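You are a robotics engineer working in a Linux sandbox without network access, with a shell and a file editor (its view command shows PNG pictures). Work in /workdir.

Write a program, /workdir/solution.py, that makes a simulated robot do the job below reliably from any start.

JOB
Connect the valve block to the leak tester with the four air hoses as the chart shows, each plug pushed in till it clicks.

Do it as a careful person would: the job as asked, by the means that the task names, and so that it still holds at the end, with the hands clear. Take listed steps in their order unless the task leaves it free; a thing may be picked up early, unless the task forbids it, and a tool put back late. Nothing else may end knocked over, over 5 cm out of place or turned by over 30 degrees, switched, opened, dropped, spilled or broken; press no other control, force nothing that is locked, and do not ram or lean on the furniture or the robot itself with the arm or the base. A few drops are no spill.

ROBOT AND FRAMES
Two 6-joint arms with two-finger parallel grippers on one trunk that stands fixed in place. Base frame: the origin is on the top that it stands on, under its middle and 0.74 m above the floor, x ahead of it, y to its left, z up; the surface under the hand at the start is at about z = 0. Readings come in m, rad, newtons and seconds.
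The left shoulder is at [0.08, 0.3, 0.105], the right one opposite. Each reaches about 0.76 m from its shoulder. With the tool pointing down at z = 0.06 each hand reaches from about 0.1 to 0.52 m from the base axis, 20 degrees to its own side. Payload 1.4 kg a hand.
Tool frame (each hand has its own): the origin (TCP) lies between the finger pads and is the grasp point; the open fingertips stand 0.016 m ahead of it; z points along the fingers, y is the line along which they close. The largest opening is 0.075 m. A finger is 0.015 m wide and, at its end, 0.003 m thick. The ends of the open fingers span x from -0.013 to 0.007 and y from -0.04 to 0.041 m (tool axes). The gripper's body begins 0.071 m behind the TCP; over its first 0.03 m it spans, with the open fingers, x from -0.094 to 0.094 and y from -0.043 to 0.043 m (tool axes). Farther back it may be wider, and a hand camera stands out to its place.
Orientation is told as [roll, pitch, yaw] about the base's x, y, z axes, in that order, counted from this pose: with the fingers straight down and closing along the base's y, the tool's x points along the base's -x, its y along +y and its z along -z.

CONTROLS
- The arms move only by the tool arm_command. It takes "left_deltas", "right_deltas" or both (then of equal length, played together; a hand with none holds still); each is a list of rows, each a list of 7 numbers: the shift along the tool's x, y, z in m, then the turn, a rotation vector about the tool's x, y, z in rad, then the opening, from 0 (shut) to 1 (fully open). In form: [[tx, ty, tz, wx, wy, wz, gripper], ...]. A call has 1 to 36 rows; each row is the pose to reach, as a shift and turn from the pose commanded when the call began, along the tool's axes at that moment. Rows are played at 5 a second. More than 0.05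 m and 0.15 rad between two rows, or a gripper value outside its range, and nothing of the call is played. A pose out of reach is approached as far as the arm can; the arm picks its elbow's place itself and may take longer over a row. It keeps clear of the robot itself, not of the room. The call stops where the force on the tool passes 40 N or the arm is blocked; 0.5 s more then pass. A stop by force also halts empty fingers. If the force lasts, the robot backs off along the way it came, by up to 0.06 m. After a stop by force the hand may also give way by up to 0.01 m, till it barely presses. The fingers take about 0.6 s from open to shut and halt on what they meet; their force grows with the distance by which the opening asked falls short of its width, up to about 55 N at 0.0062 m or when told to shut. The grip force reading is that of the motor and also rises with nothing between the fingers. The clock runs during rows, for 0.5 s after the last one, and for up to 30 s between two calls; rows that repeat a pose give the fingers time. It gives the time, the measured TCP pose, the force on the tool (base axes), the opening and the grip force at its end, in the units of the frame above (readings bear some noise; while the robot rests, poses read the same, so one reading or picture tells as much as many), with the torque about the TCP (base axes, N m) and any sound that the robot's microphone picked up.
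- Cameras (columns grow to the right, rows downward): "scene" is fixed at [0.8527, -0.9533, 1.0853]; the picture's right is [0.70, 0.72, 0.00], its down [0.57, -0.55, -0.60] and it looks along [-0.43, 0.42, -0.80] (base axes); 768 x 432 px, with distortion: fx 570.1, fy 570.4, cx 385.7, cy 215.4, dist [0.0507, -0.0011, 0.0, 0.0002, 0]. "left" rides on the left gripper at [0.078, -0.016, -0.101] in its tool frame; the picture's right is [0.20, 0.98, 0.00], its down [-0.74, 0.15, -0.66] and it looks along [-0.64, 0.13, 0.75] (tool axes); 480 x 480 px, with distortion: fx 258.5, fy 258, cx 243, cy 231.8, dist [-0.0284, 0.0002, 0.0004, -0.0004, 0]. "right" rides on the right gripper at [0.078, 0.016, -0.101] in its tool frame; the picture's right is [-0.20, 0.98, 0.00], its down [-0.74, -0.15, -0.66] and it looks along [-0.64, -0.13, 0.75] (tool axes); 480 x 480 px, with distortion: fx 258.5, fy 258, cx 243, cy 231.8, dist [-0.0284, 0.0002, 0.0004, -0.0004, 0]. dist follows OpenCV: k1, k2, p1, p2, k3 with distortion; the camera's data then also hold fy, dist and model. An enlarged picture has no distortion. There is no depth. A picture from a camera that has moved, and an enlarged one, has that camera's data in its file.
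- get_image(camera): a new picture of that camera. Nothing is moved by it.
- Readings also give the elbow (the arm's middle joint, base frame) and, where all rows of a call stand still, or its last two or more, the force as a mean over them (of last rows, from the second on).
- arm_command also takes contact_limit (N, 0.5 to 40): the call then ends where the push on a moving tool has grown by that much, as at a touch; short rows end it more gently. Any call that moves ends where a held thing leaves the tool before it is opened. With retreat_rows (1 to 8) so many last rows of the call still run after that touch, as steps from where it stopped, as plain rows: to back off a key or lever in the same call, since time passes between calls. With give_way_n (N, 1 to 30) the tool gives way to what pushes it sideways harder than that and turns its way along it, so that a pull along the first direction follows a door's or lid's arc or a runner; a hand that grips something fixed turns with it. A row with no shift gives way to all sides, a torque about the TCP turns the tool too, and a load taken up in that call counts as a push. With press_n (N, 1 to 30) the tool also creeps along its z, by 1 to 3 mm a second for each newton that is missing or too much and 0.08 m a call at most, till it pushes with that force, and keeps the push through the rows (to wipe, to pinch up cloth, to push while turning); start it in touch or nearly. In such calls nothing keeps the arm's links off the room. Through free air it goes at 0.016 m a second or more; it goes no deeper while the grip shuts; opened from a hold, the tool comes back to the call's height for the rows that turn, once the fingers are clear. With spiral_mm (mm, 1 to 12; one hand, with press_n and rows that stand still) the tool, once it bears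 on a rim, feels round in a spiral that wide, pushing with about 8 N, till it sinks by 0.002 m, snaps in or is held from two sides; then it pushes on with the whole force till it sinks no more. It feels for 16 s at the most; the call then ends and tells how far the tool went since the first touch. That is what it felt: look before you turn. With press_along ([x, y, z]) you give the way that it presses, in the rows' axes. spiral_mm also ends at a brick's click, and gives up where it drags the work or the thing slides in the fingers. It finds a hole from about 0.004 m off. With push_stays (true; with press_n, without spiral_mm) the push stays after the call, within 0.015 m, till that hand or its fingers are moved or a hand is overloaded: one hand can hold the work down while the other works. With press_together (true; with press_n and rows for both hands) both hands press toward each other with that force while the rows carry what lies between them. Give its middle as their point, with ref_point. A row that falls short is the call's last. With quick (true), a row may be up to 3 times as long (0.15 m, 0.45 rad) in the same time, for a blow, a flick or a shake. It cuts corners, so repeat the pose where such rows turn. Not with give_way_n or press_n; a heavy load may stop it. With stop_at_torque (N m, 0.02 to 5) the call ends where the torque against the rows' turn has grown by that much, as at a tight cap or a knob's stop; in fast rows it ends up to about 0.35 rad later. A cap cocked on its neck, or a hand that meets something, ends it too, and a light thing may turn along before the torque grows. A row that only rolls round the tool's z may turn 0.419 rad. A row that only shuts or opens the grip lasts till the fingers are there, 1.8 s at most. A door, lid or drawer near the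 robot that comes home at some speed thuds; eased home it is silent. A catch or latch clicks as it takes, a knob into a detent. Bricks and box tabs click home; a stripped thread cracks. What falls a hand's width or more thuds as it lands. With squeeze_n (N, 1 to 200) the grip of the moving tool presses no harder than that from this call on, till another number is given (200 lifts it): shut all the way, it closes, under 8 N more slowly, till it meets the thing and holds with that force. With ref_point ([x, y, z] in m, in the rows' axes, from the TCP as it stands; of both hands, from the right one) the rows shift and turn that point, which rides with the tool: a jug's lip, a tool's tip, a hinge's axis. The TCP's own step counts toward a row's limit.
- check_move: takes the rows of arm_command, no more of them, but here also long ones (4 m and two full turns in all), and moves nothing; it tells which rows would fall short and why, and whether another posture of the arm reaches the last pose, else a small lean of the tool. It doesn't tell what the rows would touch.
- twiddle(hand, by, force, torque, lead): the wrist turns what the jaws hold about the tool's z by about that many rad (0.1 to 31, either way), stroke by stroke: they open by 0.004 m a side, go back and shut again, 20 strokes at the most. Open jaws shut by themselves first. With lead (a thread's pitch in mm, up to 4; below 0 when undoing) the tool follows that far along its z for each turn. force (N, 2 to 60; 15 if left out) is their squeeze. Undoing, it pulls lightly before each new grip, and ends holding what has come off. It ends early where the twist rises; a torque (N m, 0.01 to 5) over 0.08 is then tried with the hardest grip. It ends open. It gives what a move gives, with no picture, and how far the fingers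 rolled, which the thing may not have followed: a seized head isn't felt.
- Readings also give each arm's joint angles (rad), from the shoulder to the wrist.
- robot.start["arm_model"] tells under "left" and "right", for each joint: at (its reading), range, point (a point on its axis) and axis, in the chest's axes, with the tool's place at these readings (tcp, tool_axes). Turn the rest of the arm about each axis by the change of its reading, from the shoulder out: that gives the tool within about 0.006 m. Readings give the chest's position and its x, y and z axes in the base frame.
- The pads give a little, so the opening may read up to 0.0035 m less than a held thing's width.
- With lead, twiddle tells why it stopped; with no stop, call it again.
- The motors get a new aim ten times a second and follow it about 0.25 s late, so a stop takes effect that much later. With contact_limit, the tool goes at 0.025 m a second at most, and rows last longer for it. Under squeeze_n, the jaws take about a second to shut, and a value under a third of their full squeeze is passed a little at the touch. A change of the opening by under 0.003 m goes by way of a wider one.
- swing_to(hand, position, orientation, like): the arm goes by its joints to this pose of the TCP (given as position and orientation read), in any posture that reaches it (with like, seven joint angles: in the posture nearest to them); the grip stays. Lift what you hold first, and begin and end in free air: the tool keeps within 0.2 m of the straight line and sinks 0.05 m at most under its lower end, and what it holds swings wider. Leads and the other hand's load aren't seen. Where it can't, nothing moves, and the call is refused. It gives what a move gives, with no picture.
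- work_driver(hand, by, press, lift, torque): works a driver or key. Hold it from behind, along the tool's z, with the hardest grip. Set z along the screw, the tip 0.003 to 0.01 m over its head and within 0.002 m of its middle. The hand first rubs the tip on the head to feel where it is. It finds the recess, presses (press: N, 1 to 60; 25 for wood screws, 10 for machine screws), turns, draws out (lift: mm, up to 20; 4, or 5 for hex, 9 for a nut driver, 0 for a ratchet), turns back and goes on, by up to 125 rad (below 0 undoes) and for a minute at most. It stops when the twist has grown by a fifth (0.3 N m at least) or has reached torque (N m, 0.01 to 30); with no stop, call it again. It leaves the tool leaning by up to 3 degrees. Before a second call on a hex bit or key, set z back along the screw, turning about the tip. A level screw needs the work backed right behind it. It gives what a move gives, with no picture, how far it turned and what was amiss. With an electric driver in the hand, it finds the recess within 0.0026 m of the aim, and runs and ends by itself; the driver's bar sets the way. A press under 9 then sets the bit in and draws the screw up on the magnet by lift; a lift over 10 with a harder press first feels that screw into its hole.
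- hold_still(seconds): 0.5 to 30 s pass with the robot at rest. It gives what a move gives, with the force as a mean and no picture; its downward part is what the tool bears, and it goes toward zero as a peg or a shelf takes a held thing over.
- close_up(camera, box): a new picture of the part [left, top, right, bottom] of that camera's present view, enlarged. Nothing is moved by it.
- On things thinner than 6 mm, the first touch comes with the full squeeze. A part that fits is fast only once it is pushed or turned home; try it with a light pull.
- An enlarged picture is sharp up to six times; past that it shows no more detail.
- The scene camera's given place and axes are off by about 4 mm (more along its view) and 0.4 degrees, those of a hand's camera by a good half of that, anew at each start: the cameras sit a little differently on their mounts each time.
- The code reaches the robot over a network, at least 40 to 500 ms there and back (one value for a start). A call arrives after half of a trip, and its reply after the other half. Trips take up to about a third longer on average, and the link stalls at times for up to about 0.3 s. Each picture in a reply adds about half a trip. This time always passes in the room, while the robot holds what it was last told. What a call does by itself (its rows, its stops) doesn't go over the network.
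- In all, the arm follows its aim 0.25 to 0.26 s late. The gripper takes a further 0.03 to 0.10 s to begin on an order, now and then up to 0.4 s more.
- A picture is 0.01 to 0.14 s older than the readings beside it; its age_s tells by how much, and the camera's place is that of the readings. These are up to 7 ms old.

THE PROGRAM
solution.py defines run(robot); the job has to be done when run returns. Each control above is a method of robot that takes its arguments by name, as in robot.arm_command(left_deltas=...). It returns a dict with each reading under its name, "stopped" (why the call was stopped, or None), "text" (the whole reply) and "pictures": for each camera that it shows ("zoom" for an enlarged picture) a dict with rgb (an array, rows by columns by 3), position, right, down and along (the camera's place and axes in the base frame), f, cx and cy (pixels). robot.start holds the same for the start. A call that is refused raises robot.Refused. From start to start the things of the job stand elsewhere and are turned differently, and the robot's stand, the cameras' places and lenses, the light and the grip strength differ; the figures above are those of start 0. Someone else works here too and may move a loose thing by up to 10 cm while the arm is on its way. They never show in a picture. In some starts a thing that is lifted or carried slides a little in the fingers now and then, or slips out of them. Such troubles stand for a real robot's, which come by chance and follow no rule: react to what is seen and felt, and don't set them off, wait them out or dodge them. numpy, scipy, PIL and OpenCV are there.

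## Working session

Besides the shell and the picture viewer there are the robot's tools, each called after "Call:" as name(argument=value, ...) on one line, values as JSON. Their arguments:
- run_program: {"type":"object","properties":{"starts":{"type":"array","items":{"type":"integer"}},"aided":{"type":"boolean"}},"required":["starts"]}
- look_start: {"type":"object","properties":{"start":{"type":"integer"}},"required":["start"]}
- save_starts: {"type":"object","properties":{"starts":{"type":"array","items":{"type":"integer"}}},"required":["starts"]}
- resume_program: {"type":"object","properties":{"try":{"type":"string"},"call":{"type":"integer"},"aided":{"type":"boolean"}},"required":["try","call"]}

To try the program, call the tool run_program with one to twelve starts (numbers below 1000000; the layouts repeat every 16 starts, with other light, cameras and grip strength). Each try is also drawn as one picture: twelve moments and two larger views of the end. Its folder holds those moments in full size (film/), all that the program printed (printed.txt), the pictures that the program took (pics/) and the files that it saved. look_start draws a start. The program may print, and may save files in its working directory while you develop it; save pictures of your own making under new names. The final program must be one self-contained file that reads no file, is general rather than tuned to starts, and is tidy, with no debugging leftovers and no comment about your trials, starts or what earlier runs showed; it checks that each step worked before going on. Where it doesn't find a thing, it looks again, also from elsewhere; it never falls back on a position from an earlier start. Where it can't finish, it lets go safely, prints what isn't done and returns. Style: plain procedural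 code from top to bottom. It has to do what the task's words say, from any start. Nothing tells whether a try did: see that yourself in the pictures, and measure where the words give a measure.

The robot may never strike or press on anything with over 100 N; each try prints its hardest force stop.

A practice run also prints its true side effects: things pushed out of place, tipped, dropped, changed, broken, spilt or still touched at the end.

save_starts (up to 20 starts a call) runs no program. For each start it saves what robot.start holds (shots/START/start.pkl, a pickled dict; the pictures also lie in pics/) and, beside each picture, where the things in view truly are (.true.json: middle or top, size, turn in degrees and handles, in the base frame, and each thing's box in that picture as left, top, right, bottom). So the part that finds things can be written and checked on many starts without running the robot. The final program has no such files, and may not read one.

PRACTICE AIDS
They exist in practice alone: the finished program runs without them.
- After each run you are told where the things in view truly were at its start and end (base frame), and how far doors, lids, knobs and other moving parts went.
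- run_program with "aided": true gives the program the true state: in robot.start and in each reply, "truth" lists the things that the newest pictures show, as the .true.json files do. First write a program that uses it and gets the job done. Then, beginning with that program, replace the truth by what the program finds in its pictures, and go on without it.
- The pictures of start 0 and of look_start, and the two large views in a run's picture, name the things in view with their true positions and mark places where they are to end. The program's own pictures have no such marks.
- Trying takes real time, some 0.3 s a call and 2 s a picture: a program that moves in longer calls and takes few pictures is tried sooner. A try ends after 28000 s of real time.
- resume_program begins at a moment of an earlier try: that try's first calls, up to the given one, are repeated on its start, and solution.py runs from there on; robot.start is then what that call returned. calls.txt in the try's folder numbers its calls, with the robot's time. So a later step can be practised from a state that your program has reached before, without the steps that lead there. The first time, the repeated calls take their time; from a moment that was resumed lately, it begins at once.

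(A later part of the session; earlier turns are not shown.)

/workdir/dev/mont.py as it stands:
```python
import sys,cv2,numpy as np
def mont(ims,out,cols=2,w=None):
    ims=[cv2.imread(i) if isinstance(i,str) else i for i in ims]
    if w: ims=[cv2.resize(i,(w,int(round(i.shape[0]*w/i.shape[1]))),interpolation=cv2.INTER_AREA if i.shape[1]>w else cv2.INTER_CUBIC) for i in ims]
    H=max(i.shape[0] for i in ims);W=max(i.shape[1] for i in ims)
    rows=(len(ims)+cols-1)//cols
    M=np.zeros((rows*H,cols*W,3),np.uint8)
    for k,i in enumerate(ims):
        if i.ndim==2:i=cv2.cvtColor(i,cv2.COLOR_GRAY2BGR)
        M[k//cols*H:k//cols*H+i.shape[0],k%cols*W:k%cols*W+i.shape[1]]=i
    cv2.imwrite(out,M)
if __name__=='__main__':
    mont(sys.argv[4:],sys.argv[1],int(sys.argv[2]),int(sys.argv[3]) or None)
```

Call:
run_program(starts=[68,72,75,76,79,70,71,74,77,69,73,67], aided=true)

```text
start 68: the program ran to its end; ended at 515 s after 433 calls; force stops 0; side effects: none; picture: runs/025_start68/film.png
truly, at the start (base frame, m): blue air hose middle [0.419, -0.246, 0.004]; blue hose plug middle [0.448, -0.554, 0.008], turned -171.0 degrees; blue hose plug middle [0.39, 0.063, 0.008], turned -169.0 degrees; red air hose middle [0.575, -0.341, 0.004]; red hose plug middle [0.58, -0.652, 0.008], turned -178.0 degrees; red hose plug middle [0.572, -0.032, 0.008], turned -177.0 degrees; yellow air hose middle [0.352, -0.441, 0.004]; yellow hose plug middle [0.345, -0.75, 0.008], turned -177.0 degrees; yellow hose plug middle [0.357, -0.13, 0.008], turned -178.0 degrees; green air hose middle [0.481, -0.391, 0.004]; green hose plug middle [0.457, -0.7, 0.008], turned 180.0 degrees; green hose plug middle [0.504, -0.082, 0.008], turned -179.0 degrees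; hose chart middle [0.084, -0.735, 0.133], turned 93.0 degrees
truly, at the end (base frame, m): blue air hose middle [0.468, -0.308, 0.021]; blue hose plug middle [0.325, -0.484, 0.045], turned -91.0 degrees; blue hose plug middle [0.325, -0.162, 0.045], turned 90.0 degrees; red air hose middle [0.478, -0.322, 0.022]; red hose plug middle [0.325, -0.438, 0.045], turned -104.0 degrees; red hose plug middle [0.325, -0.254, 0.045], turned -88.0 degrees; yellow air hose middle [0.465, -0.277, 0.02]; yellow hose plug middle [0.325, -0.392, 0.045], turned -91.0 degrees; yellow hose plug middle [0.325, -0.116, 0.045], turned 91.0 degrees; green air hose middle [0.483, -0.279, 0.025]; green hose plug middle [0.325, -0.346, 0.045], turned 115.0 degrees; green hose plug middle [0.325, -0.208, 0.045], turned 87.0 degrees
All four hoses are connected.

start 72: the program ran to its end; ended at 519 s after 432 calls; force stops 0; side effects: none; picture: runs/025_start72/film.png
truly, at the start (base frame, m): blue air hose middle [0.459, -0.336, 0.005]; blue hose plug middle [0.483, -0.644, 0.008], turned -145.0 degrees; blue hose plug middle [0.465, -0.029, 0.008], turned -179.0 degrees; red air hose middle [0.489, -0.4, 0.005]; red hose plug middle [0.444, -0.705, 0.008], turned 174.0 degrees; red hose plug middle [0.562, -0.101, 0.008], turned -14.0 degrees; yellow air hose middle [0.394, -0.303, 0.004]; yellow hose plug middle [0.388, -0.613, 0.008], turned -177.0 degrees; yellow hose plug middle [0.398, 0.007, 0.008], turned -178.0 degrees; green air hose middle [0.448, -0.338, 0.007]; green hose plug middle [0.427, -0.647, 0.008], turned -3.0 degrees; green hose plug middle [0.502, -0.038, 0.008], turned 150.0 degrees; hose chart middle [-0.009, -0.639, 0.133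], turned 79.0 degrees
truly, at the end (base frame, m): blue air hose middle [0.467, -0.314, 0.029]; blue hose plug middle [0.325, -0.484, 0.045], turned -90.0 degrees; blue hose plug middle [0.325, -0.162, 0.045], turned -89.0 degrees; red air hose middle [0.475, -0.32, 0.02]; red hose plug middle [0.325, -0.438, 0.045], turned -105.0 degrees; red hose plug middle [0.325, -0.254, 0.045], turned -86.0 degrees; yellow air hose middle [0.475, -0.257, 0.023]; yellow hose plug middle [0.325, -0.392, 0.045], turned 91.0 degrees; yellow hose plug middle [0.325, -0.116, 0.045], turned 89.0 degrees; green air hose middle [0.48, -0.297, 0.027]; green hose plug middle [0.325, -0.346, 0.045], turned -89.0 degrees; green hose plug middle [0.325, -0.208, 0.045], turned 89.0 degrees; hose chart middle [-0.009, -0.639, 0.133], turned 79.0 degrees
All four hoses are connected.

start 75: the program ran to its end; ended at 515 s after 453 calls; force stops 0; side effects: none; picture: runs/025_start75/film.png
truly, at the start (base frame, m): blue air hose middle [0.411, -0.335, 0.005]; blue hose plug middle [0.332, -0.632, 0.008], turned 72.0 degrees; blue hose plug middle [0.474, -0.032, 0.008], turned 172.0 degrees; red air hose middle [0.504, -0.195, 0.004]; red hose plug middle [0.437, -0.495, 0.008], turned -166.0 degrees; red hose plug middle [0.582, 0.102, 0.008], turned -175.0 degrees; yellow air hose middle [0.365, -0.447, 0.004]; yellow hose plug middle [0.36, -0.757, 0.008], turned -180.0 degrees; yellow hose plug middle [0.37, -0.136, 0.008], turned -172.0 degrees; green air hose middle [0.53, -0.273, 0.005]; green hose plug middle [0.484, -0.578, 0.008], turned -175.0 degrees; green hose plug middle [0.521, 0.035, 0.008], turned 67.0 degrees
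truly, at the end (base frame, m): blue air hose middle [0.467, -0.315, 0.02]; blue hose plug middle [0.325, -0.484, 0.045], turned -90.0 degrees; blue hose plug middle [0.325, -0.162, 0.045], turned 90.0 degrees; red air hose middle [0.475, -0.314, 0.024]; red hose plug middle [0.325, -0.438, 0.045], turned -92.0 degrees; red hose plug middle [0.325, -0.254, 0.045], turned -86.0 degrees; yellow air hose middle [0.472, -0.272, 0.023]; yellow hose plug middle [0.325, -0.392, 0.045], turned -90.0 degrees; yellow hose plug middle [0.325, -0.116, 0.045], turned 90.0 degrees; green air hose middle [0.482, -0.283, 0.023]; green hose plug middle [0.325, -0.346, 0.045], turned -92.0 degrees; green hose plug middle [0.325, -0.208, 0.045], turned -89.0 degrees
All four hoses are connected.

start 76: the program ran to its end; ended at 731 s after 547 calls; force stops 1, the hardest at 40 N; side effects: none; picture: runs/025_start76/film.png
truly, at the start (base frame, m): blue air hose middle [0.408, -0.361, 0.004]; blue hose plug middle [0.448, -0.662, 0.008], turned -178.0 degrees; blue hose plug middle [0.356, -0.06, 0.008], turned -174.0 degrees; red air hose middle [0.485, -0.367, 0.005]; red hose plug middle [0.484, -0.676, 0.008], turned -176.0 degrees; red hose plug middle [0.509, -0.059, 0.008], turned 87.0 degrees; yellow air hose middle [0.418, -0.288, 0.005]; yellow hose plug middle [0.389, -0.593, 0.008], turned -34.0 degrees; yellow hose plug middle [0.405, 0.016, 0.008], turned -154.0 degrees; green air hose middle [0.487, -0.172, 0.004]; green hose plug middle [0.527, -0.474, 0.008], turned -175.0 degrees; green hose plug middle [0.441, 0.129, 0.008], turned -175.0 degrees; hose chart middle [0.08, -0.63, 0.133], turned 94.0 degrees
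truly, at the end (base frame, m): blue air hose middle [0.467, -0.323, 0.019]; blue hose plug middle [0.325, -0.484, 0.045], turned -90.0 degrees; blue hose plug middle [0.325, -0.162, 0.045], turned 93.0 degrees; red air hose middle [0.478, -0.329, 0.023]; red hose plug middle [0.325, -0.438, 0.045], turned -98.0 degrees; red hose plug middle [0.325, -0.254, 0.045], turned -89.0 degrees; yellow air hose middle [0.47, -0.278, 0.023]; yellow hose plug middle [0.325, -0.392, 0.045], turned 91.0 degrees; yellow hose plug middle [0.325, -0.116, 0.045], turned 89.0 degrees; green air hose middle [0.482, -0.291, 0.025]; green hose plug middle [0.325, -0.346, 0.045], turned -91.0 degrees; green hose plug middle [0.325, -0.208, 0.045], turned -90.0 degrees; hose chart middle [0.08, -0.63, 0.133], turned 94.0 degrees
All four hoses are connected.

start 79: the program ran to its end; ended at 1350 s after 860 calls; force stops 0; side effects: none; picture: runs/025_start79/film.png
truly, at the start (base frame, m): blue air hose middle [0.415, -0.319, 0.004]; blue hose plug middle [0.391, -0.628, 0.008], turned -169.0 degrees; blue hose plug middle [0.464, -0.013, 0.008], turned -175.0 degrees; red air hose middle [0.521, -0.429, 0.004]; red hose plug middle [0.596, -0.729, 0.008], turned -155.0 degrees; red hose plug middle [0.451, -0.127, 0.008], turned -83.0 degrees; yellow air hose middle [0.36, -0.4, 0.004]; yellow hose plug middle [0.379, -0.708, 0.008], turned -179.0 degrees; yellow hose plug middle [0.34, -0.09, 0.008], turned -174.0 degrees; green air hose middle [0.53, -0.332, 0.005]; green hose plug middle [0.502, -0.638, 0.008], turned 77.0 degrees; green hose plug middle [0.511, -0.024, 0.008], turned -9.0 degrees; hose chart middle [0.018, -0.683, 0.133], turned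 76.0 degrees
truly, at the end (base frame, m): blue air hose middle [0.495, -0.302, 0.004]; blue hose plug middle [0.518, -0.609, 0.008], turned -176.0 degrees; blue hose plug middle [0.439, 0.001, 0.008], turned -162.0 degrees; red air hose middle [0.448, -0.391, 0.022]; red hose plug middle [0.326, -0.438, 0.045], turned -94.0 degrees; red hose plug middle [0.325, -0.254, 0.045], turned -76.0 degrees; yellow air hose middle [0.443, -0.354, 0.016]; yellow hose plug middle [0.329, -0.392, 0.045], turned -95.0 degrees; yellow hose plug middle [0.397, -0.107, 0.008], turned 109.0 degrees; green air hose middle [0.481, -0.292, 0.021]; green hose plug middle [0.325, -0.346, 0.045], turned -101.0 degrees; green hose plug middle [0.325, -0.208, 0.045], turned 90.0 degrees
Not done: the blue hose is not in port 3 of the tester.
Not done: the yellow hose is not in port 4 of the tester.
Not done: the blue hose is not in port FILL of the valve.

start 70: the program ran to its end; ended at 527 s after 445 calls; force stops 0; side effects: none; picture: runs/025_start70/film.png
truly, at the start (base frame, m): blue air hose middle [0.461, -0.236, 0.004]; blue hose plug middle [0.441, -0.546, 0.008], turned -180.0 degrees; blue hose plug middle [0.482, 0.073, 0.008], turned -177.0 degrees; red air hose middle [0.566, -0.395, 0.004]; red hose plug middle [0.555, -0.705, 0.008], turned 179.0 degrees; red hose plug middle [0.58, -0.086, 0.008], turned 180.0 degrees; yellow air hose middle [0.383, -0.409, 0.008]; yellow hose plug middle [0.414, -0.717, 0.008], turned -172.0 degrees; yellow hose plug middle [0.374, -0.098, 0.008], turned 1.0 degrees; green air hose middle [0.395, -0.388, 0.004]; green hose plug middle [0.335, -0.691, 0.008], turned 175.0 degrees; green hose plug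 middle [0.434, -0.08, 0.008], turned -169.0 degrees
truly, at the end (base frame, m): blue air hose middle [0.467, -0.313, 0.022]; blue hose plug middle [0.325, -0.484, 0.045], turned -91.0 degrees; blue hose plug middle [0.326, -0.162, 0.045], turned 90.0 degrees; red air hose middle [0.465, -0.304, 0.026]; red hose plug middle [0.325, -0.438, 0.045], turned -93.0 degrees; red hose plug middle [0.325, -0.254, 0.045], turned -86.0 degrees; yellow air hose middle [0.464, -0.288, 0.025]; yellow hose plug middle [0.325, -0.392, 0.045], turned 89.0 degrees; yellow hose plug middle [0.325, -0.116, 0.045], turned 90.0 degrees; green air hose middle [0.482, -0.294, 0.026]; green hose plug middle [0.325, -0.346, 0.045], turned -90.0 degrees; green hose plug middle [0.325, -0.208, 0.045], turned -89.0 degrees
All four hoses are connected.

start 71: the program ran to its end; ended at 622 s after 430 calls; force stops 0; side effects: none; picture: runs/025_start71/film.png
truly, at the start (base frame, m): blue air hose middle [0.351, -0.221, 0.006]; blue hose plug middle [0.343, -0.531, 0.008], turned -178.0 degrees; blue hose plug middle [0.38, 0.088, 0.008], turned -3.0 degrees; red air hose middle [0.578, -0.302, 0.004]; red hose plug middle [0.559, -0.612, 0.008], turned 178.0 degrees; red hose plug middle [0.6, 0.007, 0.008], turned 178.0 degrees; yellow air hose middle [0.388, -0.323, 0.004]; yellow hose plug middle [0.398, -0.631, 0.008], turned -168.0 degrees; yellow hose plug middle [0.335, -0.019, 0.008], turned -103.0 degrees; green air hose middle [0.474, -0.171, 0.004]; green hose plug middle [0.489, -0.48, 0.008], turned -173.0 degrees; green hose plug middle [0.458, 0.139, 0.008], turned -171.0 degrees; hose chart middle [0.048, -0.713, 0.133], turned 93.0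 degrees
truly, at the end (base frame, m): blue air hose middle [0.468, -0.309, 0.024]; blue hose plug middle [0.325, -0.484, 0.045], turned 90.0 degrees; blue hose plug middle [0.325, -0.162, 0.045], turned 90.0 degrees; red air hose middle [0.478, -0.324, 0.025]; red hose plug middle [0.325, -0.438, 0.045], turned -93.0 degrees; red hose plug middle [0.325, -0.254, 0.045], turned -88.0 degrees; yellow air hose middle [0.463, -0.277, 0.024]; yellow hose plug middle [0.325, -0.392, 0.045], turned -90.0 degrees; yellow hose plug middle [0.325, -0.116, 0.045], turned 90.0 degrees; green air hose middle [0.482, -0.281, 0.025]; green hose plug middle [0.325, -0.346, 0.045], turned -94.0 degrees; green hose plug middle [0.325, -0.208, 0.045], turned -86.0 degrees
All four hoses are connected.

start 74: the program ran to its end; ended at 1546 s after 975 calls; force stops 1, the hardest at 41 N; side effects: none; picture: runs/025_start74/film.png
truly, at the start (base frame, m): blue air hose middle [0.377, -0.304, 0.007]; blue hose plug middle [0.333, -0.606, 0.009], turned -15.0 degrees; blue hose plug middle [0.325, -0.006, 0.008], turned -158.0 degrees; red air hose middle [0.51, -0.355, 0.005]; red hose plug middle [0.464, -0.657, 0.008], turned 173.0 degrees; red hose plug middle [0.542, -0.048, 0.008], turned 179.0 degrees; yellow air hose middle [0.487, -0.433, 0.007]; yellow hose plug middle [0.525, -0.734, 0.008], turned -172.0 degrees; yellow hose plug middle [0.373, -0.16, 0.008], turned 45.0 degrees; green air hose middle [0.44, -0.183, 0.005]; green hose plug middle [0.342, -0.469, 0.008], turned -45.0 degrees; green hose plug middle [0.472, 0.123, 0.008], turned -180.0 degrees; hose chart middle [0.008, -0.667, 0.133], turned 91.0 degrees
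truly, at the end (base frame, m): blue air hose middle [0.428, -0.277, 0.007]; blue hose plug middle [0.5, -0.578, 0.008], turned 124.0 degrees; blue hose plug middle [0.382, 0.03, 0.008], turned -148.0 degrees; red air hose middle [0.463, -0.353, 0.04]; red hose plug middle [0.325, -0.254, 0.045], turned 89.0 degrees; red hose plug middle [0.327, -0.438, 0.045], turned -92.0 degrees; yellow air hose middle [0.615, -0.369, -0.114]; yellow hose plug middle [0.669, -0.4, -0.385], turned -7.0 degrees; yellow hose plug middle [0.427, -0.367, 0.023], turned -97.0 degrees; green air hose middle [0.478, -0.282, 0.02]; green hose plug middle [0.325, -0.346, 0.044], turned -98.0 degrees; green hose plug middle [0.325, -0.208, 0.045], turned -87.0 degrees; hose chart middle [0.008, -0.667, 0.133], turned 91.0 degrees
Not done: the blue hose is not in port 3 of the tester.
Not done: the yellow hose is not in port 4 of the tester.
Not done: the blue hose is not in port FILL of the valve.
Not done: the yellow hose is not in port CLAMP of the valve.

start 77: the program ran to its end; ended at 590 s after 493 calls; force stops 0; side effects: none; picture: runs/025_start77/film.png
truly, at the start (base frame, m): blue air hose middle [0.384, -0.198, 0.004]; blue hose plug middle [0.444, -0.498, 0.008], turned -172.0 degrees; blue hose plug middle [0.324, 0.103, 0.008], turned -167.0 degrees; red air hose middle [0.568, -0.38, 0.004]; red hose plug middle [0.552, -0.69, 0.008], turned 178.0 degrees; red hose plug middle [0.586, -0.071, 0.008], turned 179.0 degrees; yellow air hose middle [0.366, -0.277, 0.006]; yellow hose plug middle [0.441, -0.577, 0.008], turned 91.0 degrees; yellow hose plug middle [0.318, 0.028, 0.009], turned 93.0 degrees; green air hose middle [0.385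, -0.377, 0.006]; green hose plug middle [0.356, -0.684, 0.009], turned 89.0 degrees; green hose plug middle [0.477, -0.084, 0.008], turned 8.0 degrees; hose chart middle [0.125, -0.701, 0.133], turned 105.0 degrees
truly, at the end (base frame, m): blue air hose middle [0.468, -0.317, 0.024]; blue hose plug middle [0.325, -0.484, 0.045], turned -90.0 degrees; blue hose plug middle [0.325, -0.162, 0.046], turned 92.0 degrees; red air hose middle [0.477, -0.313, 0.027]; red hose plug middle [0.325, -0.438, 0.045], turned 93.0 degrees; red hose plug middle [0.325, -0.254, 0.045], turned -88.0 degrees; yellow air hose middle [0.47, -0.275, 0.024]; yellow hose plug middle [0.325, -0.392, 0.045], turned 75.0 degrees; yellow hose plug middle [0.325, -0.116, 0.045], turned -91.0 degrees; green air hose middle [0.442, -0.274, 0.025]; green hose plug middle [0.325, -0.346, 0.045], turned 95.0 degrees; green hose plug middle [0.325, -0.208, 0.045], turned -89.0 degrees; hose chart middle [0.125, -0.701, 0.133], turned 105.0 degrees
All four hoses are connected.

start 69: the program ran to its end; ended at 745 s after 459 calls; force stops 0; side effects: none; picture: runs/025_start69/film.png
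truly, at the start (base frame, m): blue air hose middle [0.35, -0.232, 0.004]; blue hose plug middle [0.341, -0.542, 0.008], turned -178.0 degrees; red air hose middle [0.58, -0.381, 0.004]; red hose plug middle [0.589, -0.691, 0.008], turned -177.0 degrees; red hose plug middle [0.573, -0.071, 0.008], turned -176.0 degrees; yellow air hose middle [0.391, -0.301, 0.004]; yellow hose plug middle [0.35, -0.608, 0.008], turned 176.0 degrees; yellow hose plug middle [0.431, 0.007, 0.008], turned 176.0 degrees; green air hose middle [0.479, -0.324, 0.004]; green hose plug middle [0.466, -0.633, 0.008], turned -178.0 degrees; green hose plug middle [0.492, -0.014, 0.008], turned -177.0 degrees
truly, at the end (base frame, m): blue air hose middle [0.393, -0.309, 0.019]; blue hose plug middle [0.325, -0.484, 0.045], turned 90.0 degrees; blue hose plug middle [0.325, -0.162, 0.045], turned 92.0 degrees; red air hose middle [0.48, -0.338, 0.027]; red hose plug middle [0.325, -0.438, 0.045], turned -90.0 degrees; red hose plug middle [0.325, -0.254, 0.045], turned -90.0 degrees; yellow air hose middle [0.475, -0.267, 0.023]; yellow hose plug middle [0.325, -0.392, 0.045], turned 91.0 degrees; yellow hose plug middle [0.325, -0.117, 0.045], turned 88.0 degrees; green air hose middle [0.481, -0.28, 0.02]; green hose plug middle [0.325, -0.346, 0.045], turned -93.0 degrees; green hose plug middle [0.325, -0.208, 0.045], turned -89.0 degrees
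All four hoses are connected.

start 73: the program ran to its end; ended at 572 s after 465 calls; force stops 0; side effects: none; picture: runs/025_start73/film.png
truly, at the start (base frame, m): blue air hose middle [0.441, -0.313, 0.005]; blue hose plug middle [0.435, -0.622, 0.008], turned -176.0 degrees; blue hose plug middle [0.471, -0.008, 0.008], turned 79.0 degrees; red air hose middle [0.44, -0.245, 0.007]; red hose plug middle [0.463, -0.551, 0.008], turned 77.0 degrees; red hose plug middle [0.461, 0.063, 0.008], turned -179.0 degrees; yellow air hose middle [0.38, -0.274, 0.004]; yellow hose plug middle [0.35, -0.582, 0.008], turned 178.0 degrees; green air hose middle [0.512, -0.337, 0.004]; green hose plug middle [0.475, -0.645, 0.008], turned 178.0 degrees; green hose plug middle [0.549, -0.029, 0.008], turned -180.0 degrees
truly, at the end (base frame, m): blue air hose middle [0.455, -0.289, 0.027]; blue hose plug middle [0.325, -0.484, 0.045], turned 90.0 degrees; blue hose plug middle [0.325, -0.162, 0.045], turned 91.0 degrees; red air hose middle [0.462, -0.298, 0.024]; red hose plug middle [0.325, -0.438, 0.045], turned -91.0 degrees; red hose plug middle [0.325, -0.254, 0.045], turned -89.0 degrees; yellow air hose middle [0.474, -0.274, 0.024]; yellow hose plug middle [0.325, -0.392, 0.045], turned 90.0 degrees; yellow hose plug middle [0.325, -0.116, 0.045], turned 88.0 degrees; green air hose middle [0.482, -0.291, 0.026]; green hose plug middle [0.325, -0.346, 0.045], turned 90.0 degrees; green hose plug middle [0.325, -0.208, 0.045], turned 90.0 degrees
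All four hoses are connected.

start 67: the program ran to its end; ended at 576 s after 427 calls; force stops 0; side effects: none; picture: runs/025_start67/film.png
truly, at the start (base frame, m): blue air hose middle [0.338, -0.187, 0.004]; blue hose plug middle [0.345, -0.497, 0.008], turned -175.0 degrees; blue hose plug middle [0.332, 0.123, 0.008], turned -173.0 degrees; red air hose middle [0.446, -0.253, 0.005]; red hose plug middle [0.431, -0.561, 0.008], turned -18.0 degrees; red hose plug middle [0.439, 0.056, 0.008], turned -172.0 degrees; yellow air hose middle [0.438, -0.323, 0.007]; yellow hose plug middle [0.48, -0.629, 0.008], turned 6.0 degrees; yellow hose plug middle [0.376, -0.02, 0.008], turned -165.0 degrees; green air hose middle [0.493, -0.167, 0.004]; green hose plug middle [0.504, -0.477, 0.008], turned -174.0 degrees; green hose plug middle [0.481, 0.143, 0.008], turned -172.0 degrees; hose chart middle [0.06, -0.682, 0.133], turned 99.0 degrees
truly, at the end (base frame, m): blue air hose middle [0.463, -0.303, 0.022]; blue hose plug middle [0.325, -0.484, 0.045], turned -90.0 degrees; blue hose plug middle [0.325, -0.162, 0.045], turned 90.0 degrees; red air hose middle [0.46, -0.301, 0.025]; red hose plug middle [0.325, -0.438, 0.045], turned -94.0 degrees; red hose plug middle [0.325, -0.254, 0.045], turned -92.0 degrees; yellow air hose middle [0.442, -0.291, 0.023]; yellow hose plug middle [0.325, -0.392, 0.045], turned -85.0 degrees; yellow hose plug middle [0.325, -0.117, 0.045], turned -92.0 degrees; green air hose middle [0.482, -0.288, 0.024]; green hose plug middle [0.325, -0.346, 0.045], turned -93.0 degrees; green hose plug middle [0.325, -0.208, 0.045], turned -89.0 degrees; hose chart middle [0.06, -0.682, 0.133],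 turned 99.0 degrees
All four hoses are connected.
```

```bash
cd /workdir/dev; ./st.sh 025_start79 025_start74 | cut -c1-140; python3 top.py 025_start79 1 2 3 4 5 6 7 8 9 10 11 12 13 14 15
```

```text
== 025_start79
 1 v4 g in r c0.87 (516,-638,262) b00 [252 3 -15]>-14 g P OK t=80 =64
 2 t2 g plug l c0.75 (511,18,142) b00 [142 -25 0]>296,80,140,-25,0 g OK t=109 =85
 3 t2 g in r c0.13 (303,75,144) b00 [139 3 5]>20 g P OK t=160 =126
 4 v2 r hose r c0.54 (556,-522,-65) b22 [115 -20 10]>489,-315,80,-20,18 g OK t=202 =148
 5 v2 r in r c0.26 (438,-536,249) b00 [249 3 0]>-14 g P OK t=248 =191
 6 t1 r in r c1.84 (506,-314,178) b00 [153 3 20]>10 nosight FAIL t=276 =209
 7 t1 r plug l c0.14 (471,38,119) b00 [120 -10 5]>317,33,120,-10,0 g OK t=340 =253
 8 t1 r in r c0.06 (325,23,129) b00 [124 3 0]>10 g g P OK t=394 =300
 9 v3 y plug r c0.47 (392,-707,274) b00 [94 -20 5]>313,-670,40,-20,0 g OK t=427 =319
10 v3 y in r c0.06 (332,-665,241) b00 [237 3 0]>-14 g P OK t=473 =362
11 t4 y hose r c0.02 (477,-416,-51) b04 [129 -5 0]>313,-635,60,-5,0 g OK t=526 =389
12 t4 y in r c5.35 (434,-546,272) b00 [257 3 0]>22 nosight FAIL t=562 =407
13 t4 y hose r c0.00 (432,-506,-84) b04 [96 0 0]>324,-644,40,0,0 g OK t=621 =437
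14 t4 y in r c5.35 (432,-547,272) b00 [257 3 0]>22 g!0.0048 FAIL t=664 =460
15 t4 y plug r c2.81 (439,-541,268) b00 [258 0 0]>295,-668,220,0,0 g!0.0048 FAIL t=708 =486
16 t4 y hose r c0.00 (442,-502,-96) b04 [84 0 0]>324,-644,40,0,0 g OK t=764 =516
17 t4 y in r c2.92 (451,-536,275) b00 [260 3 0]>22 nosight FAIL t=797 =536
18 t4 y plug l c1.65 (425,-158,101) b00 [101 -35 5]>335,36,120,-35,0 g OK t=851 =572
19 t4 y in r c2.82 (492,-497,294) b00 [269 3 0]>22 nosight FAIL t=888 =592
20 t4 y plug l c1.14 (387,-127,111) b00 [121 -25 -15]>316,35,140,-25,0 g OK t=952 =630
21 t4 y hose r c0.10 (478,-460,-75) b04 [104 -5 0]>313,-635,60,-5,0 {stopped in row 1 (right hand): the held } g!0.0021 FAIL t=998 =655
22 t4 y in r c1.57 (488,-504,296) b00 [271 3 0]>22 nosight FAIL t=1034 =675
23 t4 y plug r c0.74 (489,-504,296) b00 [106 -5 5]>292,-672,60,-5,0 nosight FAIL t=1068 =693
24 t4 y plug l c0.76 (407,-136,101) b00 [101 -30 0]>335,36,120,-30,0 g OK t=1133 =731
25 t4 y in r c2.18 (496,-492,294) b00 [269 3 0]>22 nosight FAIL t=1172 =751
26 t4 y plug l c0.58 (410,-120,105) b00 [105 -25 5]>336,50,120,-25,0 g OK t=1239 =788
27 t4 y hose r c0.11 (465,-279,97) b18 [278 -10 0]>388,-86,280,-10,0 g!0.0029 FAIL t=1266 =803
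28 t4 y in r c3.01 (422,-106,289) b00 [289 3 -5]>22 FAIL t=1282 =813
29 t4 y hose r c0.13 (461,-282,92) b18 [273 -5 5]>425,-85,280,-5,-18 {stopped in row 1 (right hand): the held } g!0.0019 FAIL t=1313 =832
30 t4 y plug l c3.32 (428,-112,103) b00 [103 -25 10]>336,50,120,-25,0 g OK t=1347 =855
== 025_start74
 1 v4 g in r c1.20 (344,-443,241) b00 [237 3 15]>-5 g P OK t=83 =60
 2 t2 g plug l c0.00 (467,159,97) b00 [97 0 0]>278,93,120,0,0 g OK t=114 =79
 3 t2 g in r c0.18 (276,100,133) b00 [128 3 5]>14 g g P OK t=175 =132
 4 t1 r haul r c1.48 (604,-293,25) b02 [186 -30 -5]>430,-80,188,-30,0 g OK t=213 =153
 5 t1 r in r c1.81 (581,-185,319) b00 [299 3 -20]>14 g P! P! P! FAIL t=337 =277
 6 v2 r in r c0.01 (286,-561,163) b00 [163 3 0]>-12 g g P OK t=391 =330
 7 t1 r in r c2.40 (344,-442,180) b00 [175 3 20]>14 nosight FAIL t=425 =348
 8 t1 r hose r c0.00 (419,-448,165) b08 [166 0 0]>500,-173,140,0,18 {stopped in row 1 (right hand): the held } g!0.0021 FAIL t=471 =375
 9 t1 r in r c2.34 (345,-442,178) b00 [173 3 20]>14 nosight FAIL t=506 =393
10 t1 r hose r c0.90 (511,-358,166) b04 [167 -10 0]>311,7,140,-10,0 g {stopped in row 34 (right hand): the forc} OK t=620 =453
11 t1 r hose r c0.09 (418,-413,-139) b14 [221 5 0]>545,-210,140,-9,18 g!0.0025 FAIL t=666 =481
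12 t1 r hose r c0.07 (419,-414,-140) b14 [219 5 0]>545,-210,140,-9,18 g!0.0021 FAIL t=712 =507
13 t1 r plug r c6.68 (349,-509,274) b00 [264 5 20]>438,-134,160,5,18 g OK t=771 =540
14 t1 r haul r c2.09 (572,-292,51) b08 [231 -20 -10]>430,-204,235,-30,0 g OK t=811 =561
15 t1 r plug r c3.94 (415,-151,96) b00 [296 -15 5]>454,-119,300,-29,-18 g OK t=848 =586
16 t1 r in r c0.01 (461,-125,94) b00 [94 3 0]>14 g {the right upper arm leant on something, } FAIL t=880 =608
17 t1 r in r c0.01 (466,-128,90) b00 [90 3 0]>14 g {the right upper arm leant on something, } {the right upper arm leant on something, } FAI
18 t1 r plug r c0.01 (467,-129,90) b00 [90 0 0]>278,48,120,0,0 g OK t=947 =654
19 t4 y haul r c0.83 (604,-268,8) b02 [189 -30 -5]>430,-56,192,-30,0 g OK t=984 =676
20 t1 r hose r c0.00 (365,-239,133) b08 [133 0 0]>341,-18,140,-14,0 nosight FAIL t=1008 =690
21 t1 r plug l c1.86 (387,-127,101) b00 [91 -25 5]>432,-112,80,-25,18 g!0.0051 FAIL t=1054 =712
22 t1 r in r c4.48 (389,-132,101) b00 [91 3 -10]>14 g {the right upper arm leant on something, } FAIL t=1090 =736
23 t1 r plug l c2.31 (392,-140,103) b00 [93 -25 10]>432,-113,100,-25,18 FAIL t=1117 =750
24 v3 y haul r c0.75 (533,-271,-12) b08 [168 -15 0]>409,-419,168,-15,0 g!0.0 FAIL t=1189 =778
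25 v3 y haul r c1.83 (512,-268,-12) b10 [168 -10 0]>404,-398,168,-15,-30 g!0.0021 FAIL t=1261 =805
26 v3 y haul r c1.05 (533,-273,-9) b08 [171 -15 0]>409,-421,171,-15,0 {stopped in row 1 (right hand): the held } g!0.0019 FAIL t=1334 =836
27 v3 y haul r c2.05 (512,-268,-12) b10 [168 -10 -0]>404,-398,168,-15,-30 g OK t=1416 =871
28 t1 r hose r c0.65 (399,-338,121) b10 [121 5 0]>454,-235,100,5,0 g OK t=1451 =893
29 t1 r plug r c1.84 (392,-169,117) b00 [278 -5 10]>436,-130,280,-19,0 g OK t=1486 =917
30 t1 r in r c0.13 (440,-153,99) b00 [99 3 -5]>14 g g P OK t=1542 =970
```

View /workdir/view/a.png

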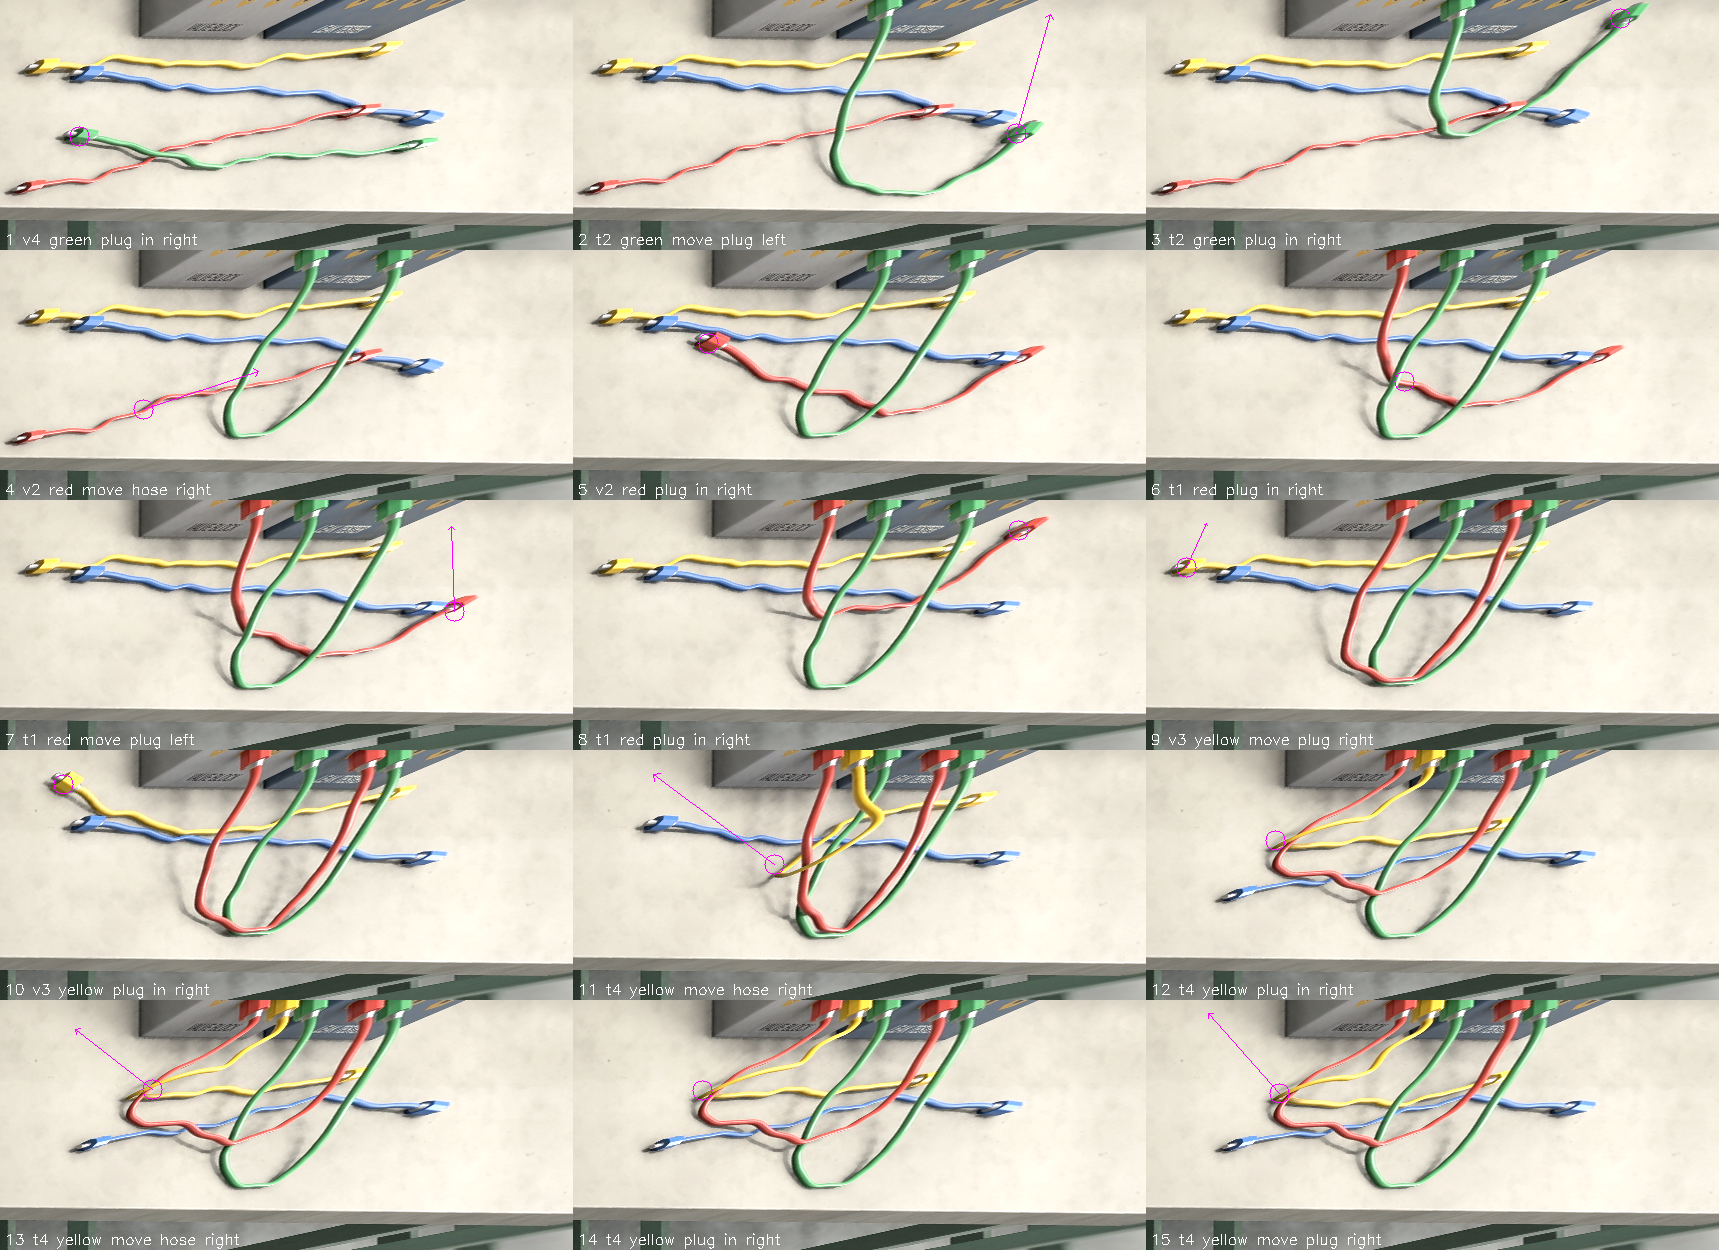

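```bash
cd /workdir/dev && python3 top.py 025_start74 1 2 3 4 5 6 7 8 10 11 13 14 15 16 19; grep -E "^survey" ../runs/025_start79/log.txt | head -14 | cut -c1-200
```

```text
survey scene r(606,-729,281,0.70) r(472,-146,94,0.65) y(391,-706,274,0.83) y(362,-109,90,0.69) g(516,-637,262,0.83) b(484,-34,71,0.84) b(404,-627,272,0.82) r<g b<r
survey scene r(606,-729,281,0.70) r(472,-146,94,0.65) y(391,-706,274,0.83) y(362,-109,90,0.70) g(510,17,142,0.77) b(484,-34,71,0.84) b(405,-627,272,0.82) r<g b<rg
survey scene r(607,-729,281,0.71) r(468,-146,99,0.71) y(391,-706,274,0.83) y(362,-109,90,0.71) g(302,74,144,0.76) b(482,-34,69,0.85) b(405,-627,272,0.82) r<g b<rg
survey scene r(607,-729,281,0.71) y(391,-706,274,0.83) b(482,-33,69,0.83) b(405,-627,272,0.82) r<g b<rg
survey scene r(438,-535,249,0.89) y(391,-706,274,0.83) b(405,-625,272,0.83) b(467,-29,81,0.75) r<g b<g
survey scene y(391,-706,274,0.82) b(405,-625,272,0.82) b(467,-29,81,0.76) y<r b<rg
survey scene y(391,-706,274,0.82) b(405,-626,272,0.82) b(467,-29,81,0.76) y<r b<rg
survey right r(506,-313,178,0.71) y(378,-731,272,0.90) b(391,-647,266,0.94) r<g b<g
survey scene y(391,-706,274,0.82) b(405,-625,272,0.82) b(467,-29,81,0.76) y<r b<rg
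survey scene y(391,-706,274,0.83) b(405,-625,272,0.82) b(467,-29,81,0.76) y<r b<rg
survey right y(379,-732,272,0.90) b(392,-647,268,0.94) b<g
survey scene y(391,-706,274,0.82) b(405,-625,272,0.82) b(467,-29,81,0.76) y<r b<rg
survey right y(359,-110,92,0.96) y(387,-735,272,0.79) b(400,-650,266,0.81) b<g
survey scene y(391,-706,274,0.82) b(405,-625,272,0.82) b(467,-29,81,0.76) y<r b<rg
```

View /workdir/view/a.png

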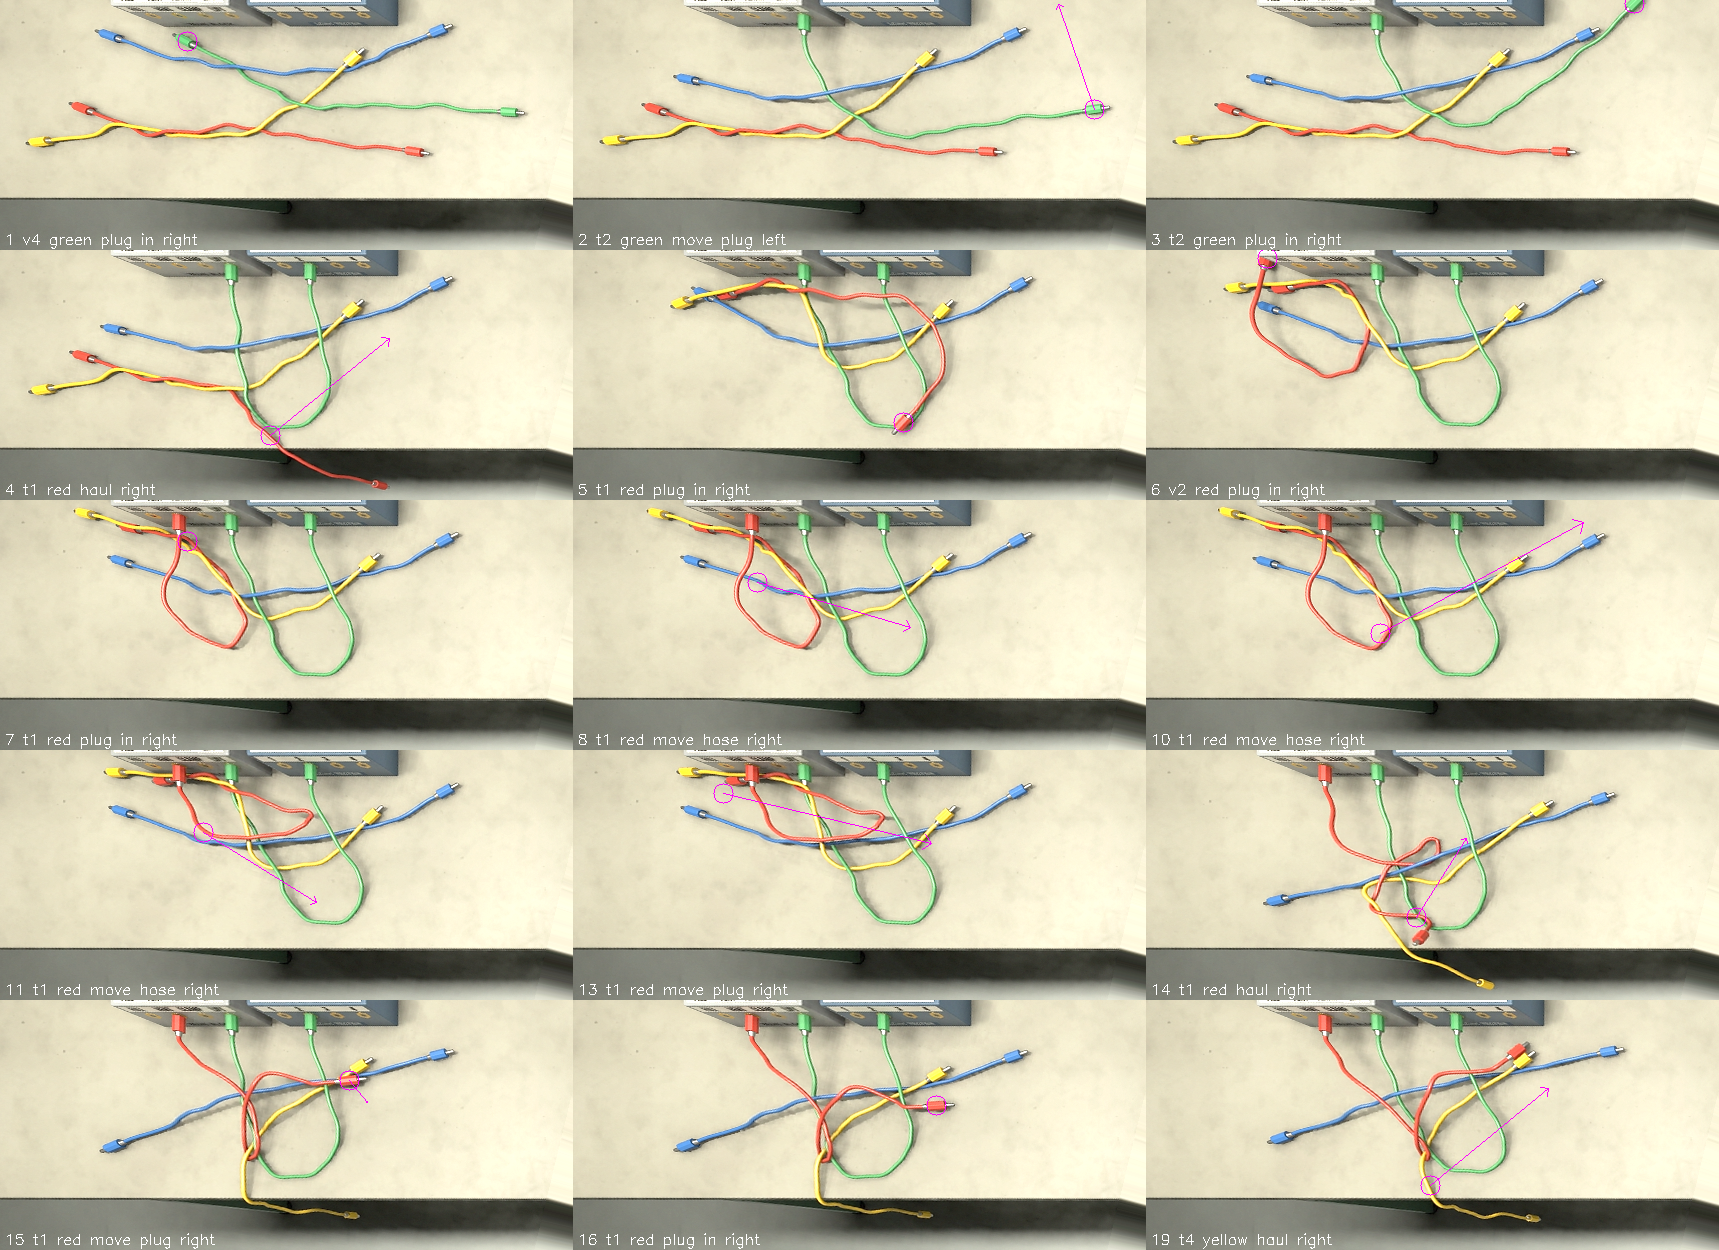

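```bash
cd /workdir/dev && ./step.sh 025_start74 5 | head -70; grep -n "leant" ../runs/025_start74/log.txt | head -3 | cut -c1-400
```

```text
plan_step (((tester,0,red),plug in),right,cost 1.81 op 0.039,red [581.3,-185.2] 319 deg 0.95 b0.00,R(h,p,r)=[299.0,3.0,-20.0],-> roll 14)
  066_r sight red [585.7,-188.2] 321 deg 0.95 b0.00 (true,r,[583.0,-200.0,14.0],93)
  067_r sight red [585.4,-192.3] 319 deg 0.95 b0.00 (true,r,[583.0,-200.0,14.0],93)
  068_r sight red [584.4,-193.3] 319 deg 0.97 b0.00 (true,r,[583.0,-200.0,14.0],93)
  grip_on_bench True 0.0151 dz [7.1,0.4,-14.2] F [1.0,0.0,1.9]
 take True
  069_rz gripped_plug tip [33.1,4.0,2.5] pitch 4.0 ahead 13.5
  070_rz gripped_plug tip [32.9,3.5,2.4] pitch 3.1 ahead 13.3
  071 [24.3,9.8,2.7] u[0.5,0.5,-0.3] T365,-244,48 88
  072 [9.3,3.3,-2.1] u[0.5,0.8,-0.5] T350,-250,43 89
  073 [8.5,0.3,-2.5] u[0.5,1.0,-0.5] T349,-254,43 89
  074 [6.2,-0.3,-0.5] u[0.4,1.0,-0.3] T346,-254,44 89
  075 [4.7,-0.3,-0.4] u[0.4,1.0,-0.3] T345,-254,44 90
 line_up True
  076 [-1.4,-0.7,-2.6] u[0.5,1.0,-0.2] T339,-254,43 89
  077 [-1.4,-0.9,-2.0] u[0.5,1.0,-0.3] T339,-255,43 89
  078 [-1.5,-0.9,-1.9] u[0.5,1.0,-0.3] T339,-255,43 89
  079 [-3.3,-0.2,0.1] u[0.5,1.1,-0.2] T337,-254,45 89
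  080 [-5.8,-0.1,0.2] u[0.6,1.1,-0.2] T335,-254,46 88
  081 [-9.2,-0.1,0.1] u[0.6,1.2,-0.2] T331,-254,46 88
  082 [-9.7,-0.2,0.2] u[0.6,1.5,-0.2] T331,-254,46 88
  083 [-9.9,-0.2,0.2] u[0.7,1.7,-0.1] T330,-254,46 88
  084 [-10.2,-0.2,0.2] u[0.7,2.2,-0.1] T330,-254,46 88
  085 [-10.5,-0.2,0.1] u[0.7,2.3,-0.1] T330,-254,46 88
  086 [-10.0,-0.2,0.1] u[0.5,0.9,-0.2] T330,-254,46 88
 push_home False
  087 [10.5,0.5,-0.2] u[0.7,0.5,-0.5] T351,-253,47 85
  088_rz gripped_plug tip [32.8,3.4,2.6] pitch 3.3 ahead 13.3
  089 [21.6,0.7,-0.2] u[0.6,0.3,-0.5] T362,-253,45 90
  090 [10.1,0.5,-1.8] u[0.4,0.8,-0.7] T350,-253,44 89
  091 [3.4,-0.1,-0.0] u[0.4,1.0,-0.6] T344,-254,45 90
 line_up True
  092 [-3.9,-0.2,-0.1] u[0.4,1.0,-0.4] T336,-254,45 90
  093 [-5.9,-0.2,-0.1] u[0.5,1.1,-0.2] T334,-254,46 88
  094 [-9.0,-0.2,-0.2] u[0.5,1.3,-0.2] T331,-254,46 88
  095 [-9.7,-0.2,-0.2] u[0.6,1.5,-0.2] T331,-254,46 88
  096 [-9.9,-0.2,-0.2] u[0.6,2.0,-0.1] T330,-254,46 88
  097 [-10.3,-0.2,-0.2] u[0.6,2.3,-0.1] T330,-254,46 88
  098 [-10.5,-0.2,-0.2] u[0.7,2.3,-0.1] T330,-254,46 88
  099 [-10.0,-0.2,-0.2] u[0.5,0.9,-0.2] T330,-254,46 88
 push_home False
  100 [13.5,0.3,0.2] u[0.6,0.6,-0.4] T354,-254,47 85
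  101_rz gripped_plug tip [32.6,3.4,2.9] pitch 3.6 ahead 13.2
  102 [21.3,0.3,-0.4] u[0.6,0.3,-0.5] T362,-253,45 90
  103 [10.5,-0.3,-2.0] u[0.5,0.9,-0.6] T351,-254,43 90
  104 [3.5,-0.6,-0.5] u[0.5,1.0,-0.6] T344,-254,45 90
 line_up True
  105 [-3.4,-0.2,-0.4] u[0.6,1.1,-0.3] T337,-254,45 90
  106 [-5.7,-0.2,-0.4] u[0.6,1.2,-0.2] T334,-254,46 88
  107 [-9.0,-0.2,-0.5] u[0.7,1.4,-0.2] T331,-254,46 88
  108 [-9.5,-0.2,-0.5] u[0.7,1.6,-0.2] T331,-254,46 88
  109 [-9.8,-0.2,-0.5] u[0.7,2.0,-0.1] T330,-254,46 88
  110 [-10.0,-0.2,-0.5] u[0.7,2.4,-0.1] T330,-254,46 88
  111 [-10.2,-0.2,-0.5] u[0.7,2.4,-0.0] T330,-254,46 88
  112 [-9.7,-0.2,-0.5] u[0.6,1.0,-0.2] T330,-254,46 88
 push_home False
  113 [13.7,-0.2,-0.2] u[0.6,0.8,-0.3] T354,-254,47 85
 plug_in False
 lay_down None
 put_back None
do_step False t=337 real=841 call=277
1186:    #603 t=872.0 (1s) arm_c r n=5 [477.1, -120.1, 28.0] F [0.9, -0.2, 1.1] op 0.0242 ['the right upper arm leant on something, up to 24 N', 'stopped in row 5 (right hand): the arm was blocked (upper arm on something outside); the commanded pose is now the measured one']
1187:!!  ['the right upper arm leant on something, up to 24 N', 'stopped in row 5 (right hand): the arm was blocked (upper arm on something outside); the commanded pose is now the measured one']
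1228:    #627 t=905.8 (2s) arm_c r n=5 [476.6, -124.9, 29.7] F [1.1, -0.6, 0.7] op 0.0237 ['the right upper arm leant on something, up to 22 N', 'stopped in row 5 (right hand): the arm was blocked (upper arm on something outside); the commanded pose is now the measured one']
```

```bash
cd /workdir/dev && R=../runs/025_start74; python3 mont.py ../view/a.png 3 520 $R/068_r.png $R/070_rz.png $R/075_r.png $R/085_r.png $R/087_r.png $R/111_r.png; ls $R/film | head -20
```

```text
00_0s.png
01_376s.png
02_542s.png
03_771s.png
04_984s.png
05_1055s.png
06_1150s.png
07_1224s.png
08_1335s.png
09_1452s.png
10_1487s.png
11_1546s.png
```

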